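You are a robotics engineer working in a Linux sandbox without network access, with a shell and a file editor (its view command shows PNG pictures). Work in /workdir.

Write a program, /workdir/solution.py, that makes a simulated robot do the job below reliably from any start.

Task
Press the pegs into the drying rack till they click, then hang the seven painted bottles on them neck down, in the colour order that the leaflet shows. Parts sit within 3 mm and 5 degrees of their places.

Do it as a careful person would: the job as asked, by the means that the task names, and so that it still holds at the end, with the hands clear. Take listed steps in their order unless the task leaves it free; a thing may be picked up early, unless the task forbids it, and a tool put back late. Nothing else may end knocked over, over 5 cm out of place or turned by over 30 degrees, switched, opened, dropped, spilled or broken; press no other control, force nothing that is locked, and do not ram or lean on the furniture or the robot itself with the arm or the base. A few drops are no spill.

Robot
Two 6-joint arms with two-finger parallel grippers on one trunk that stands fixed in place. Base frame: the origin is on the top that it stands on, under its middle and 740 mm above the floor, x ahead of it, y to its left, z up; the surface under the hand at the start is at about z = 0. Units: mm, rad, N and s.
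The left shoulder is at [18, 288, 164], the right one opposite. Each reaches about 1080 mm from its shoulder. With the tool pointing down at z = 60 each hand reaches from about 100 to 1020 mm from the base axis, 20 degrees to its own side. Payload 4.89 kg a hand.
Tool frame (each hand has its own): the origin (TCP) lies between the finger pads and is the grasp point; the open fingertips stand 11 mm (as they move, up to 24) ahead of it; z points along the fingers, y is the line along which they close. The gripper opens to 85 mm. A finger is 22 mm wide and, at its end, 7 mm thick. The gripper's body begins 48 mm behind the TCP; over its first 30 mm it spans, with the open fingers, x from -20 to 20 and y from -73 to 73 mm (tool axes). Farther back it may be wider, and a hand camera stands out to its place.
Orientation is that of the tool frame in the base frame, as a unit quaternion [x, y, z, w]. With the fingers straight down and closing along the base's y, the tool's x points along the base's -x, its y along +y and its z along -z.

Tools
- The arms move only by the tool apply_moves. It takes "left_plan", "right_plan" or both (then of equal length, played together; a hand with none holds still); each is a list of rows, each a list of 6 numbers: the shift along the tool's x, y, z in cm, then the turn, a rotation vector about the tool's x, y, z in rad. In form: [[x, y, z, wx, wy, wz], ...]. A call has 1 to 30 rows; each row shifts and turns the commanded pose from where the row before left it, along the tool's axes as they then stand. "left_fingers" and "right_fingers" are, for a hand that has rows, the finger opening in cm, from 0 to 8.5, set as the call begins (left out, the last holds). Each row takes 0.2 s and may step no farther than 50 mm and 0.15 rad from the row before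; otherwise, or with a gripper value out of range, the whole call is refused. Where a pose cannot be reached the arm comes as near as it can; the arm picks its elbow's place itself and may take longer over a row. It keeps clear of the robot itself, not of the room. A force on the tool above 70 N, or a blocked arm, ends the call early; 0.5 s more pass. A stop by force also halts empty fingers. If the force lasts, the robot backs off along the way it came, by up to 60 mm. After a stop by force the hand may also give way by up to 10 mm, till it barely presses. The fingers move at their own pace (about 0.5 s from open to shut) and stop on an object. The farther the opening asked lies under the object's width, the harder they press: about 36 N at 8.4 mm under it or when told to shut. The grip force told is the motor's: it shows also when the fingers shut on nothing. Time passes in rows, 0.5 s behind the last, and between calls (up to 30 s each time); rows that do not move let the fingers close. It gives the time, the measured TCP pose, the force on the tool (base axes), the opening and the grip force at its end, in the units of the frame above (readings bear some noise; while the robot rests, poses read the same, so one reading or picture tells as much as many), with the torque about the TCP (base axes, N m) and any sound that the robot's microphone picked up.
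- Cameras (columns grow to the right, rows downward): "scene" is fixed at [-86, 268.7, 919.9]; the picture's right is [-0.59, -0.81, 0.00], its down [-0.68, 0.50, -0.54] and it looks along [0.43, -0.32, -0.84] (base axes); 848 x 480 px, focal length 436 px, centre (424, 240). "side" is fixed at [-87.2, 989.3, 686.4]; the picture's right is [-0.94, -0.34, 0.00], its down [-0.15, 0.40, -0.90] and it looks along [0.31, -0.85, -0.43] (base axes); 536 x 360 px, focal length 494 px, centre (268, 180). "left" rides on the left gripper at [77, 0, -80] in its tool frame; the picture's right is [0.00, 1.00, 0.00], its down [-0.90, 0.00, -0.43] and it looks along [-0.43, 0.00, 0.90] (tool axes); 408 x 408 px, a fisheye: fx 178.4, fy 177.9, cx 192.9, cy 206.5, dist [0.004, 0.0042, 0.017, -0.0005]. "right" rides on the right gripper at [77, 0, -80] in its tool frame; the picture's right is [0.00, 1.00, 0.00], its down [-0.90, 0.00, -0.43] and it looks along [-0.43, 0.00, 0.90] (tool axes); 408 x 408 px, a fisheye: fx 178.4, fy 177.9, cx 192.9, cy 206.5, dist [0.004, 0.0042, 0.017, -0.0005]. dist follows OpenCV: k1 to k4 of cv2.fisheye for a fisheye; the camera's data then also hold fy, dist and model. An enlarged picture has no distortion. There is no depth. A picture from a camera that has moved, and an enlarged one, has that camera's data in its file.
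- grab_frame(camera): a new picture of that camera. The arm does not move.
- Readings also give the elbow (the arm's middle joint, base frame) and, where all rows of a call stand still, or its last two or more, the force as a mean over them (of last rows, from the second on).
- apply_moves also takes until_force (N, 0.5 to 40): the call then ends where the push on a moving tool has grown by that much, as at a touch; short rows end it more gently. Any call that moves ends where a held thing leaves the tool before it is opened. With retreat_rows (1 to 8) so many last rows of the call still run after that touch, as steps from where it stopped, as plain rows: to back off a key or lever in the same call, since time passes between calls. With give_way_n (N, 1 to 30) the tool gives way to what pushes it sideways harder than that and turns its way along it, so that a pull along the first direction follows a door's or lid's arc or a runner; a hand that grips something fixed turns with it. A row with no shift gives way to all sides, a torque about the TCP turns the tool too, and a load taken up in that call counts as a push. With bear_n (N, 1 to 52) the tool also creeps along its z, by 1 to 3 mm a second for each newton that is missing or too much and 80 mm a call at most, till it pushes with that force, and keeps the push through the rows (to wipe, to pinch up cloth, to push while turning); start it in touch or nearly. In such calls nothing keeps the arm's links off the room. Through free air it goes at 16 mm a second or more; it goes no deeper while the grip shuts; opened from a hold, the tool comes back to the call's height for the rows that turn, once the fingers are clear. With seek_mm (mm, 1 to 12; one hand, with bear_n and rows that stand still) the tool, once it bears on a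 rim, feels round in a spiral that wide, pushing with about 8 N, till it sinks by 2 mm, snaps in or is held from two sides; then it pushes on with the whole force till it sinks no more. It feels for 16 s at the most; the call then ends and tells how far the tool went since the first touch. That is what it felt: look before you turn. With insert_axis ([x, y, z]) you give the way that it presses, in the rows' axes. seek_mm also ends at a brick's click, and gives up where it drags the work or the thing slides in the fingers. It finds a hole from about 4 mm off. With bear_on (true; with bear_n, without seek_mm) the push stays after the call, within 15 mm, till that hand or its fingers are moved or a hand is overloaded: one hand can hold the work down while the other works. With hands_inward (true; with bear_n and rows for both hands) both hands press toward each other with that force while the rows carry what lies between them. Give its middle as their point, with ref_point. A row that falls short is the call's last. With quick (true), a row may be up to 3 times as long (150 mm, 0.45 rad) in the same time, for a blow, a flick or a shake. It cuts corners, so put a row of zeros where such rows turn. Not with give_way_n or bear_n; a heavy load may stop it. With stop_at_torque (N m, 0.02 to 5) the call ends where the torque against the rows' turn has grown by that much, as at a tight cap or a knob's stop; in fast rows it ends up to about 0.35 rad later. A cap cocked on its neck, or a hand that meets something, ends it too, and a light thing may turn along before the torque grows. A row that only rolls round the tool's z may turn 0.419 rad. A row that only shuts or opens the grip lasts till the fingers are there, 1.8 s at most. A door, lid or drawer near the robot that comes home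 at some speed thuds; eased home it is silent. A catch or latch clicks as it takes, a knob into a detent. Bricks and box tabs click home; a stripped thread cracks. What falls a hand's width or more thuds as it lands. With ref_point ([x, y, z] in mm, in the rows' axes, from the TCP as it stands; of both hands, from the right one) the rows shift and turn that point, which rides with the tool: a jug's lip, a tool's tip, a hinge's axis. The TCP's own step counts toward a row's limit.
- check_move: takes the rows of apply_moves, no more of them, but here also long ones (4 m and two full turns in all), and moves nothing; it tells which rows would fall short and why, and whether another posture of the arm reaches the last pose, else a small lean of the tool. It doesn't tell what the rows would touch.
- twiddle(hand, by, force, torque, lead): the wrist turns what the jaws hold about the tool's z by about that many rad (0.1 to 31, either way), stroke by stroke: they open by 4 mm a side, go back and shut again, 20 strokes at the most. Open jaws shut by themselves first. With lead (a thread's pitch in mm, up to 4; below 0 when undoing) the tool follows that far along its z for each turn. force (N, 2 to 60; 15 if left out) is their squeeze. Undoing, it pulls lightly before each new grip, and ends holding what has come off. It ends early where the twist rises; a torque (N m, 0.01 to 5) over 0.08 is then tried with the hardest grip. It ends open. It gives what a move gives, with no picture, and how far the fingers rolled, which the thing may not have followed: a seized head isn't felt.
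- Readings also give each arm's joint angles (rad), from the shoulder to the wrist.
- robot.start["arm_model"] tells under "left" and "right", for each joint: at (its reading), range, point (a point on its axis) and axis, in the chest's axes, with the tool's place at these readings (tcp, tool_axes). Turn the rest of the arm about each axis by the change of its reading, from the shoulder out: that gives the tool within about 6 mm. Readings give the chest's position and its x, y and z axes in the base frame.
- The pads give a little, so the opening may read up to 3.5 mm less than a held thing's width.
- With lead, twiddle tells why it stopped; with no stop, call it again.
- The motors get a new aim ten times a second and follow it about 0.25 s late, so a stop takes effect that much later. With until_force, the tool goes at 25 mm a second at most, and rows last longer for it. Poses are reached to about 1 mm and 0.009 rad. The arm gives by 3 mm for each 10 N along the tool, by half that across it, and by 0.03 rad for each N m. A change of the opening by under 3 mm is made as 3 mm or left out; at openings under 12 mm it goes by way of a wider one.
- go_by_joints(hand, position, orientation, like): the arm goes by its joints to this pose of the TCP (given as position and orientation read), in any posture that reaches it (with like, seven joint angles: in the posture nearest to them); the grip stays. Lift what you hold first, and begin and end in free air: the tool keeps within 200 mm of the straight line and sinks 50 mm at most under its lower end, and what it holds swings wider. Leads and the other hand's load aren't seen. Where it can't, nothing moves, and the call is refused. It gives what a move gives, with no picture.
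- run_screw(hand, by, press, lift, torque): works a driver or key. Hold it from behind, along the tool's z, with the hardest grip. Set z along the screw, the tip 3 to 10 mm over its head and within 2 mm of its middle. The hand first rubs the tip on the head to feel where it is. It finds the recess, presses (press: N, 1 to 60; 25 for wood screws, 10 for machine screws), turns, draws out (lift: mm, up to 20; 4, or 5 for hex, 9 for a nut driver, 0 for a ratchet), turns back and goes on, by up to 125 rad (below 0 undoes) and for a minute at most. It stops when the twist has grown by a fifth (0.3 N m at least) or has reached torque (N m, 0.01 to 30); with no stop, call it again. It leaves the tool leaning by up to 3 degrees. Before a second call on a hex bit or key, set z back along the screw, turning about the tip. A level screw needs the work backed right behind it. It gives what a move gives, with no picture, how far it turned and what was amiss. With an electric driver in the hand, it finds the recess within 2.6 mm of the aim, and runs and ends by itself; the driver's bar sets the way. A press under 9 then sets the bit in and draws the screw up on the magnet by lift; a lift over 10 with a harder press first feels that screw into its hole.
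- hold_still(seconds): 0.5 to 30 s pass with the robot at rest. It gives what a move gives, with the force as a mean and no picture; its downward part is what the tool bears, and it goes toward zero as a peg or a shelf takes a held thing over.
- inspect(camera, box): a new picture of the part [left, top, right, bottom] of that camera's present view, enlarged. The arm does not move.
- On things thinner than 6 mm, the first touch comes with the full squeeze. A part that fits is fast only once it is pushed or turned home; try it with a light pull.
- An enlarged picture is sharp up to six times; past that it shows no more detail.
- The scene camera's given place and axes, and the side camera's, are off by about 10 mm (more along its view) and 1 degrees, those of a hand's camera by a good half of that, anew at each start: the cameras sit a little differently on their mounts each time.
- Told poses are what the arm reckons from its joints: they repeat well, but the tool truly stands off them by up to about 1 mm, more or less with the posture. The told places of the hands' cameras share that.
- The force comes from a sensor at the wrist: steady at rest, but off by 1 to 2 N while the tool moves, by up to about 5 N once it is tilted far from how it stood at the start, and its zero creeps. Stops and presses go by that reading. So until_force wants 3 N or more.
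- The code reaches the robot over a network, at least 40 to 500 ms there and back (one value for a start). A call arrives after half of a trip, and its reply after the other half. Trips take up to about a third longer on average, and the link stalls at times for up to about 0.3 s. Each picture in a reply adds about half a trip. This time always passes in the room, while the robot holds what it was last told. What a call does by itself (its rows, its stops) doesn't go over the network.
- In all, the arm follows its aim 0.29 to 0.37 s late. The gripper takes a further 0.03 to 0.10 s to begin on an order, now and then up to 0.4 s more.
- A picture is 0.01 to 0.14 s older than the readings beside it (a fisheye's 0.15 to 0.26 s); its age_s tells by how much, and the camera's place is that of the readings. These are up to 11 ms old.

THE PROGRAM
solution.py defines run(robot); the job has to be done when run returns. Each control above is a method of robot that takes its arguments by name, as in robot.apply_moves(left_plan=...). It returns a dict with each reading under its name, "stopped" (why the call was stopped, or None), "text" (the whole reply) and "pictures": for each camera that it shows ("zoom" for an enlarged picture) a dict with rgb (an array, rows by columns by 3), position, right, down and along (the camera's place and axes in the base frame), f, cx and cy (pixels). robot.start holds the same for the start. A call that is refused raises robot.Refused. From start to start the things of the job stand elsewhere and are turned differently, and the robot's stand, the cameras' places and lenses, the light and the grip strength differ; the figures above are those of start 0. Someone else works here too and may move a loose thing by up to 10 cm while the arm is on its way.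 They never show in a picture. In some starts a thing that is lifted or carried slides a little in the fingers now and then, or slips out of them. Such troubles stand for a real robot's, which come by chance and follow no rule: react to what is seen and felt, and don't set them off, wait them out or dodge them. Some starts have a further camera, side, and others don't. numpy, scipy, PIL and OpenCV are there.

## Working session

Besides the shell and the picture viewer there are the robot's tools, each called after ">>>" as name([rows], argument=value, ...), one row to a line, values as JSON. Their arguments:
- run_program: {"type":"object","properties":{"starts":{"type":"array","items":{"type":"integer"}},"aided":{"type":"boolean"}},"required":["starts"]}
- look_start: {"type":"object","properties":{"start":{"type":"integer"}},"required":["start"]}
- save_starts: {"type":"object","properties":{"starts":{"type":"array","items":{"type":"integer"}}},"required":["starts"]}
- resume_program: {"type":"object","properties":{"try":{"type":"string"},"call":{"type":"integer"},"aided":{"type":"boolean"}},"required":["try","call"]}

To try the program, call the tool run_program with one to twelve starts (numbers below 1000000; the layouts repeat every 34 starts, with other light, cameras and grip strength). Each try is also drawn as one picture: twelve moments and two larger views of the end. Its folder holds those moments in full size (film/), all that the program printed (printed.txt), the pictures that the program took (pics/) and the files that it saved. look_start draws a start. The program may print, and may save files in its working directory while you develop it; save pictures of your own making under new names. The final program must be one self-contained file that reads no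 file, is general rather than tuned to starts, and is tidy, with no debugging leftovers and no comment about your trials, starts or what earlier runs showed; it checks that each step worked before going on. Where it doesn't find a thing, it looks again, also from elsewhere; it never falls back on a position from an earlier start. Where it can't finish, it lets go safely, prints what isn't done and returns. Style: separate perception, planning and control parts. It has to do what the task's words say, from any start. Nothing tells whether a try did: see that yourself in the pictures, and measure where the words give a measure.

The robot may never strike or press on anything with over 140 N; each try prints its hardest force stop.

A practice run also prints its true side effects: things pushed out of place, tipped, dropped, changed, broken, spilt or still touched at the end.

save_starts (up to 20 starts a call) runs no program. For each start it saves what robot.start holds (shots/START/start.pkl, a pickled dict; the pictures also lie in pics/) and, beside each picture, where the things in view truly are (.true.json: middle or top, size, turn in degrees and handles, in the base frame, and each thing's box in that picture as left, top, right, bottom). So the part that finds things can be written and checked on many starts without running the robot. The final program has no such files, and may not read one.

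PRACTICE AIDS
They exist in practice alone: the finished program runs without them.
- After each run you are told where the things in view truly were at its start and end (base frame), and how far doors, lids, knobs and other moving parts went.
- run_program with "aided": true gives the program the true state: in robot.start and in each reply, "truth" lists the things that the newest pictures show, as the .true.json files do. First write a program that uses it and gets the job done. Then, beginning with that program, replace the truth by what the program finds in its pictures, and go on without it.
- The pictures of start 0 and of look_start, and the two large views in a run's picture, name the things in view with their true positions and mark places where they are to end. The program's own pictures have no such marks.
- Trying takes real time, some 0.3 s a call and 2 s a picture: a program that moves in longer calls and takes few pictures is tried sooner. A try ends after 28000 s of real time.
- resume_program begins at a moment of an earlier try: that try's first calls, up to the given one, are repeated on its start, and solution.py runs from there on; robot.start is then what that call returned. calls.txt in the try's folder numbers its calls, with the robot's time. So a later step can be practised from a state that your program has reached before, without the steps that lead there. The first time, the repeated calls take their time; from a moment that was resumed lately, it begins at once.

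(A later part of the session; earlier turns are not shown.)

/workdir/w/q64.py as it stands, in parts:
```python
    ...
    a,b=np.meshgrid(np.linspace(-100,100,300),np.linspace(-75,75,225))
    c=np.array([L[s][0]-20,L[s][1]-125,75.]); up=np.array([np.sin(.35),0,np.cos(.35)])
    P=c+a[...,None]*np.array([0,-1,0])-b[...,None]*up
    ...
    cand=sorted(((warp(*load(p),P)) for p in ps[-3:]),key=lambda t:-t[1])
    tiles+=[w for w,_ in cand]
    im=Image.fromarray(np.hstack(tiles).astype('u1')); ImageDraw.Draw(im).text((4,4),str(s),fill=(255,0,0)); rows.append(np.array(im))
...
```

View /workdir/w/v_check0.png

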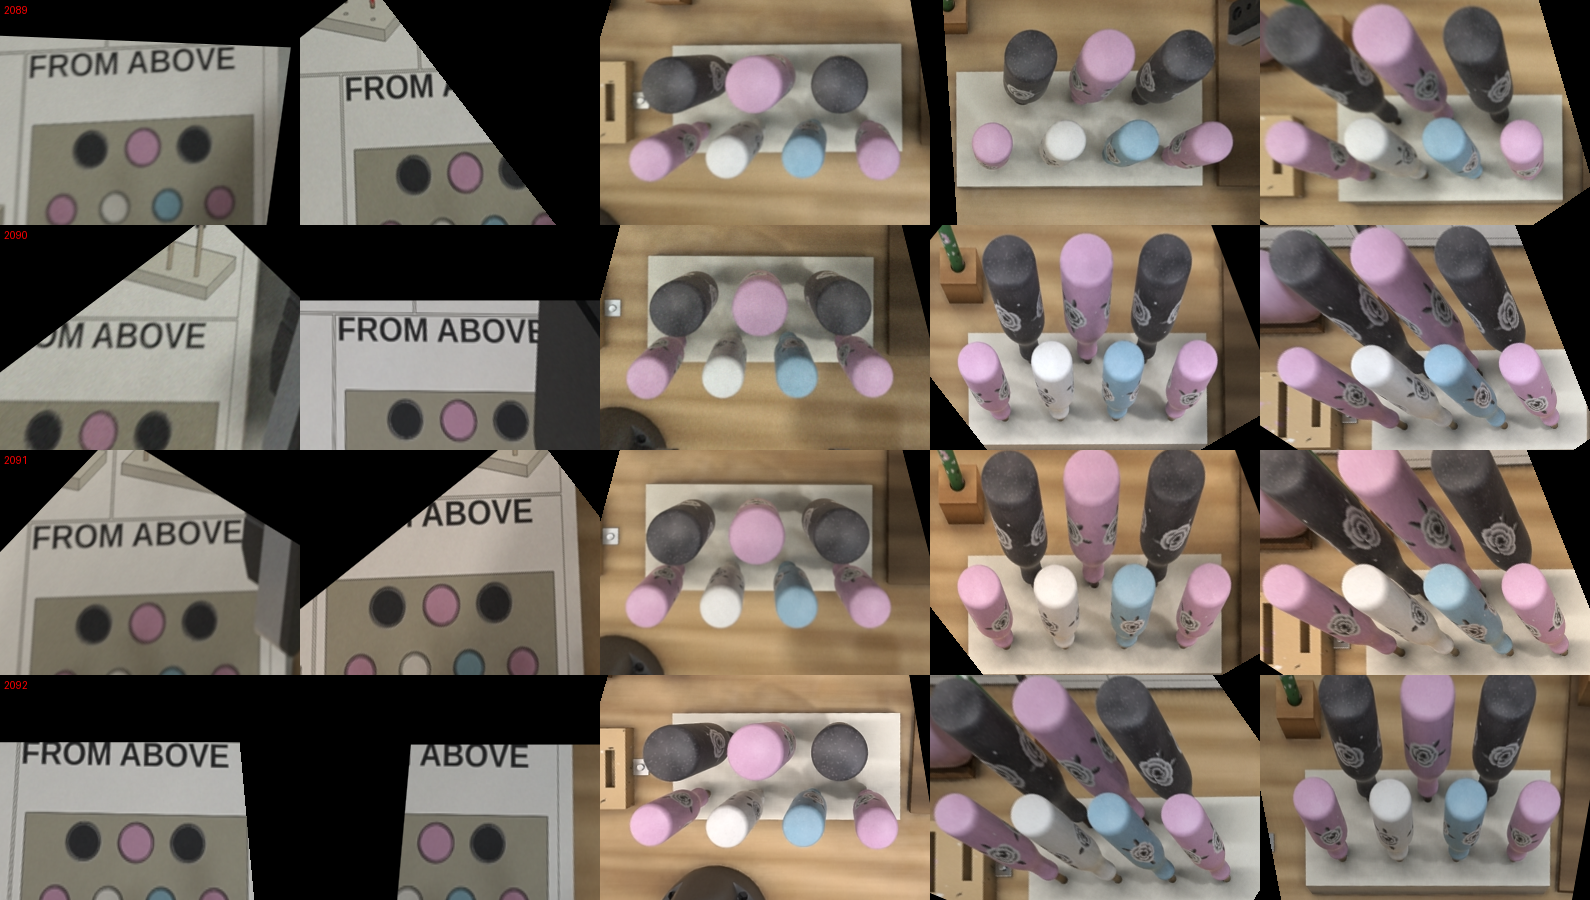

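View /workdir/w/v_check1.png

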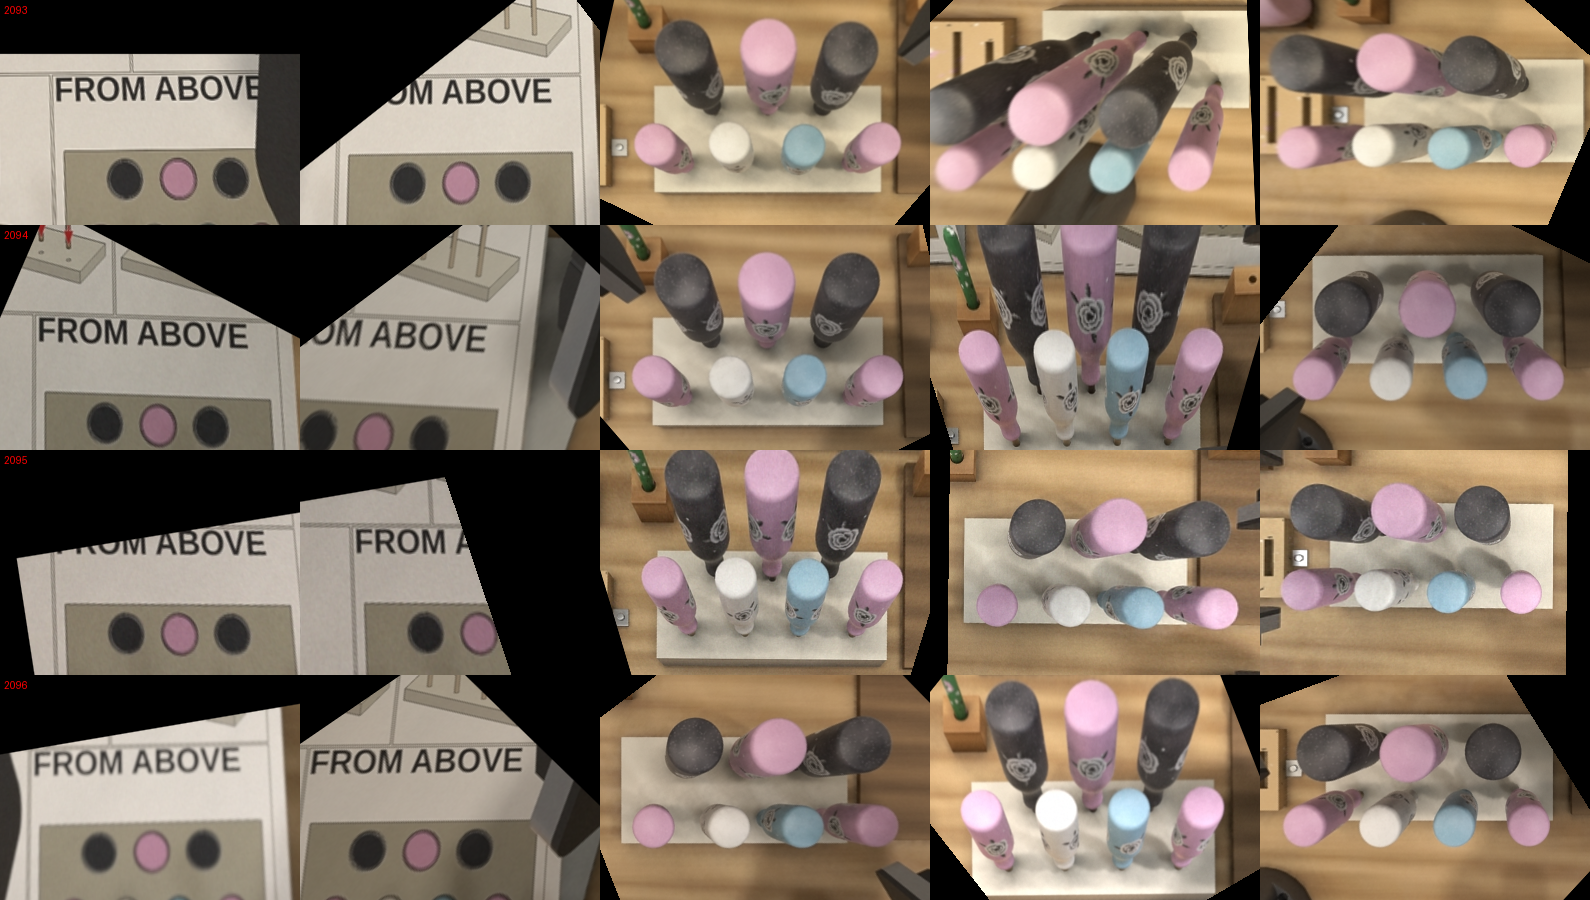

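View /workdir/w/v_check2.png

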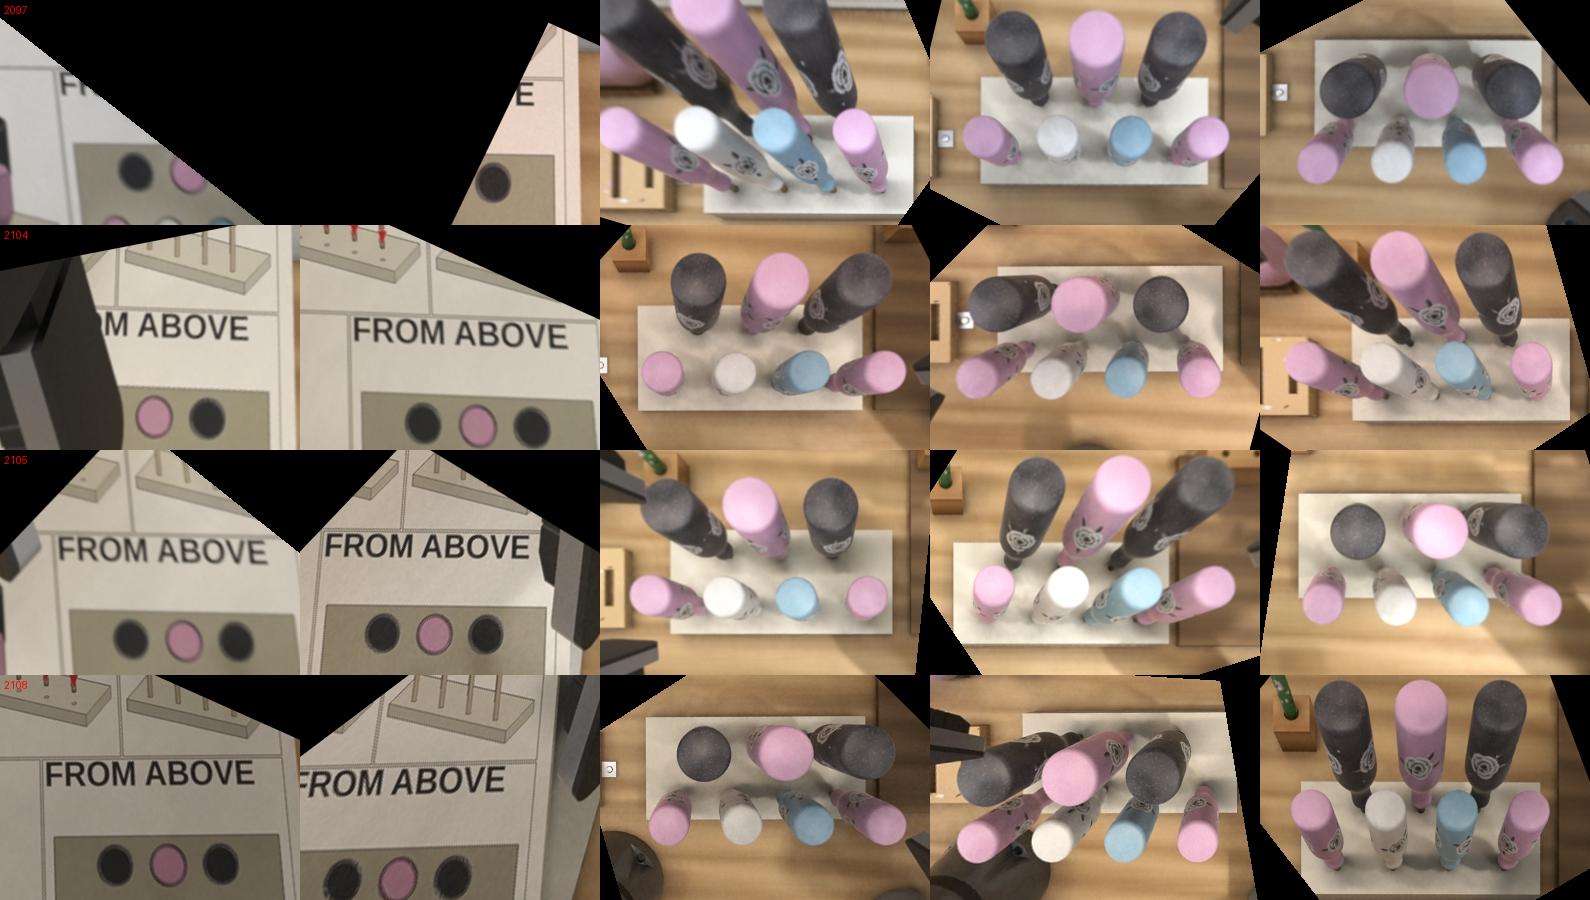

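```bash
cd /workdir; sed -e 's/L\[s\]\[0\]-20,L\[s\]\[1\]-125,75\./L[s][0]-36,L[s][1]-125,32./' -e 's/tiles+=\[w for w,_ in cand\]/pass/' -e "s/^for k in range(3).*/Image.fromarray(np.vstack([np.hstack(rows[3*k:3*k+3]) for k in range(4)])).save('w\/v_check3.png')/" w/q64.py > w/q65.py; python w/q65.py; for s in 2089 2096; do echo == $s; awk 'NF>4' runs/032_start$s/calls.txt | head; cat runs/032_start$s/printed.txt; done; cat w/probe.py; cat runs/029_start2085/printed.txt | head -20
```

```text
== 2089
All pegs are pressed home and all bottles hang.
== 2096
All pegs are pressed home and all bottles hang.


_run = run
def run(robot):
    if "truth" not in robot.start:
        return _run(robot)
    s = robot.start
    print(s["time"], s["stopped"], s["text"][:420])
    print([(t["name"], t["centre"]) for c in ("scene", "side") if c == "scene" or True for t in _truth(robot, c) if "rack leaflet" in t["name"]])
def _truth(robot, c):
    try: return robot.grab_frame(camera=c)["truth"]
    except robot.Refused: return []
140.7 stopped in row 6 (right hand): the force on the tool passed its limit at 70 N (the readings are from after the stop); the commanded pose is now the measured one time: 140.7
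left_position: [-62.1, 244.7, 517.2]
left_orientation: [0.692, 0.722, 0.0, 0.001]
left_wrist_force: [-0.1, -1.0, -0.9]
left_mean force: [-0.17, -0.87, -0.79]
left_torque: [0.12, -0.02, 0.0]
left_finger_gap: 85.2
left_gripper_force: 0.1
left_joint angles: [1.504, -0.6, 0.0, 1.497, 0.899, 1.573, -0.026]
left_elbow: [36.9, 659.1, 515.0]
right_position: [317.0, 287.5, 196.9]
right_orientation: [0.0, 1.0, 0.00
[]
```

View /workdir/w/v_check3.png

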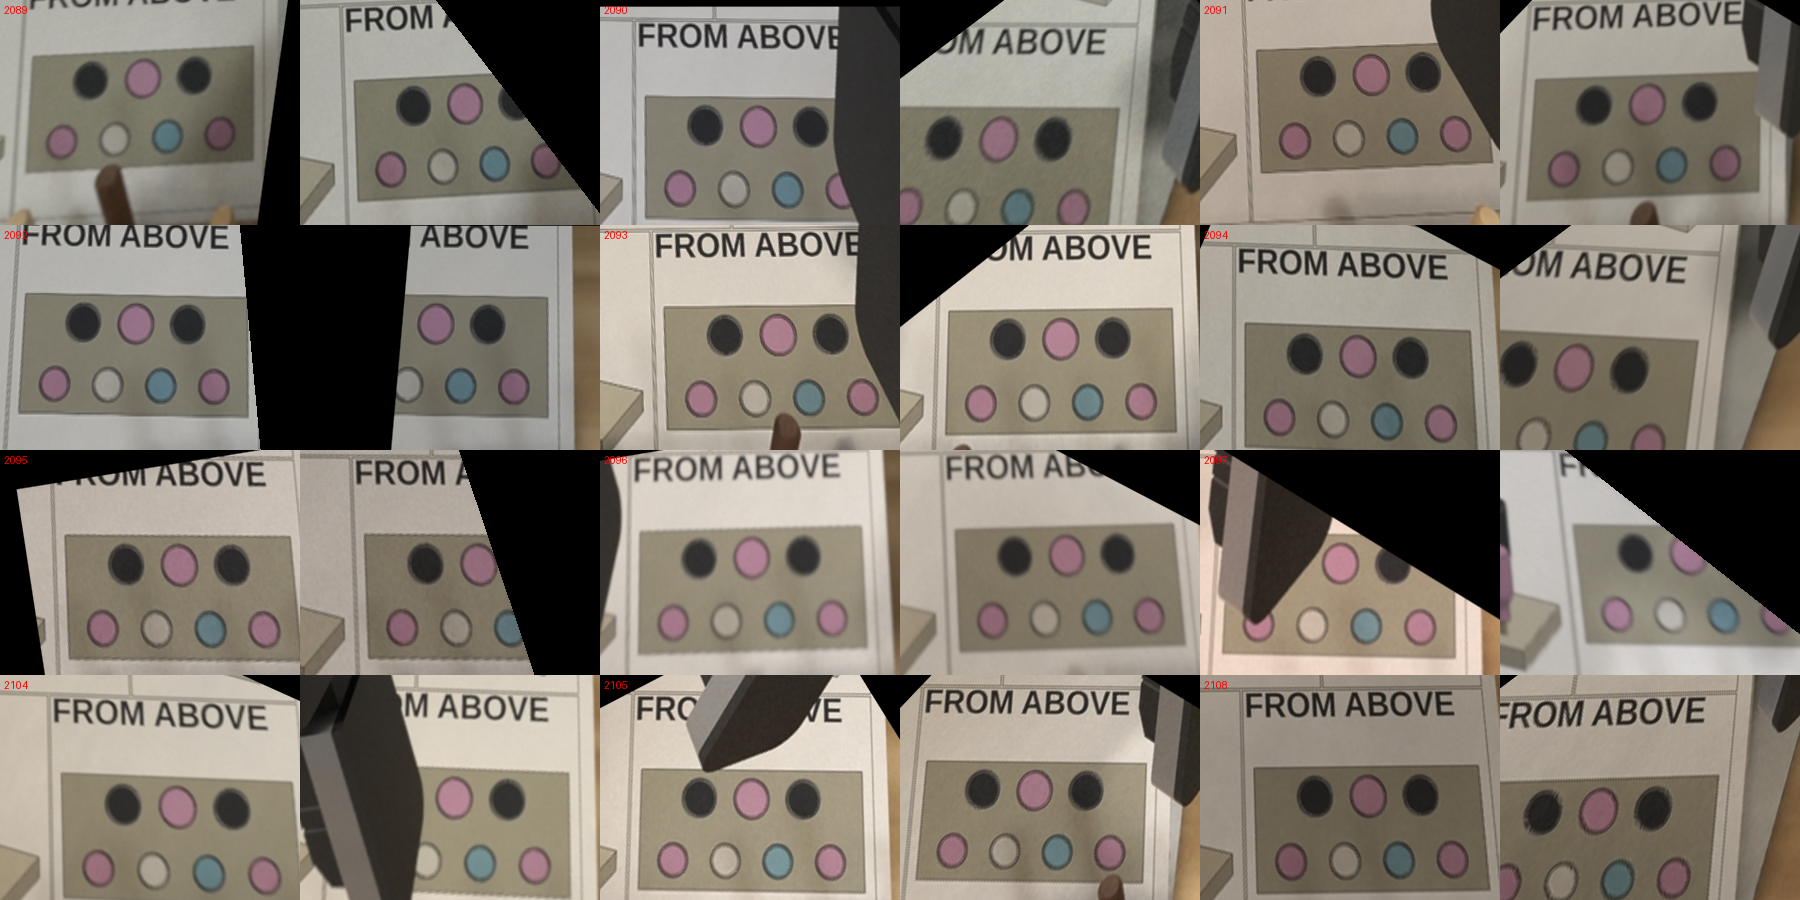

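```bash
cd /workdir; cmp solution.py runs/032_start2089/solution.py && echo same-as-tried; grep -n "^import\|^from" solution.py; grep -n -i "open(\|pickle\|truth\|debug\|todo\|trial\|earlier run\|start [0-9]" solution.py; grep -n "#" solution.py | grep -v "=====" | cut -c1-150; wc -l solution.py
```

```text
same-as-tried
5:import itertools
6:from collections import Counter
7:from dataclasses import dataclass, field, replace
8:from functools import lru_cache
10:import cv2
11:import numpy as np
12:from scipy import ndimage, optimize
13:from scipy.spatial.transform import Rotation
90:# The things of the job
124:# The places in the rack's frame (x toward the row of three), each row from the left, with what belongs there.
131:# The leaflet leans back. Its plan of the rack, drawn to a scale, lies so far up it and to the right of its middle.
252:# Perception: pictures and their geometry
371:# Perception: the rack's holes, and the hand cameras' mounts
458:# Perception: laying known outlines on a picture's edges
620:    # The search starts wide on blurred edges and narrows, most in those directions in which the outline moves most.
621:    # Points that are alone in telling some direction, such as those at a peg's tip, count more.
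657:# Perception: finding the parts and reading the leaflet
801:    # Unlike a row of pegs, a long straight edge shows between the slots too.
1019:# Planning: the arms' kinematics and bulk, the room, and ways through it
1128:        # Each row: share of the upper arm, of the forearm, mm inward, along the wrist link, up, ahead, radius, group.
1212:# The room that each group of balls is to have around it: in passing, and on the straight last stretch to a part.
1298:            # A ball that is tight for room at an end of the way may stay so, in the same respect, while it is near that end.
1361:# Planning: grips, and how the hands get at a part and pass it on
1488:    # For a fallen peg the fingertips feel their way right down to what it lies on, so the room is judged a little higher.
1647:# Control: moves, grips and pictures
2349:            # A peg that has slid in the fingers also stops early, but then the hole holds it back.
2440:# The job
2594 solution.py
```

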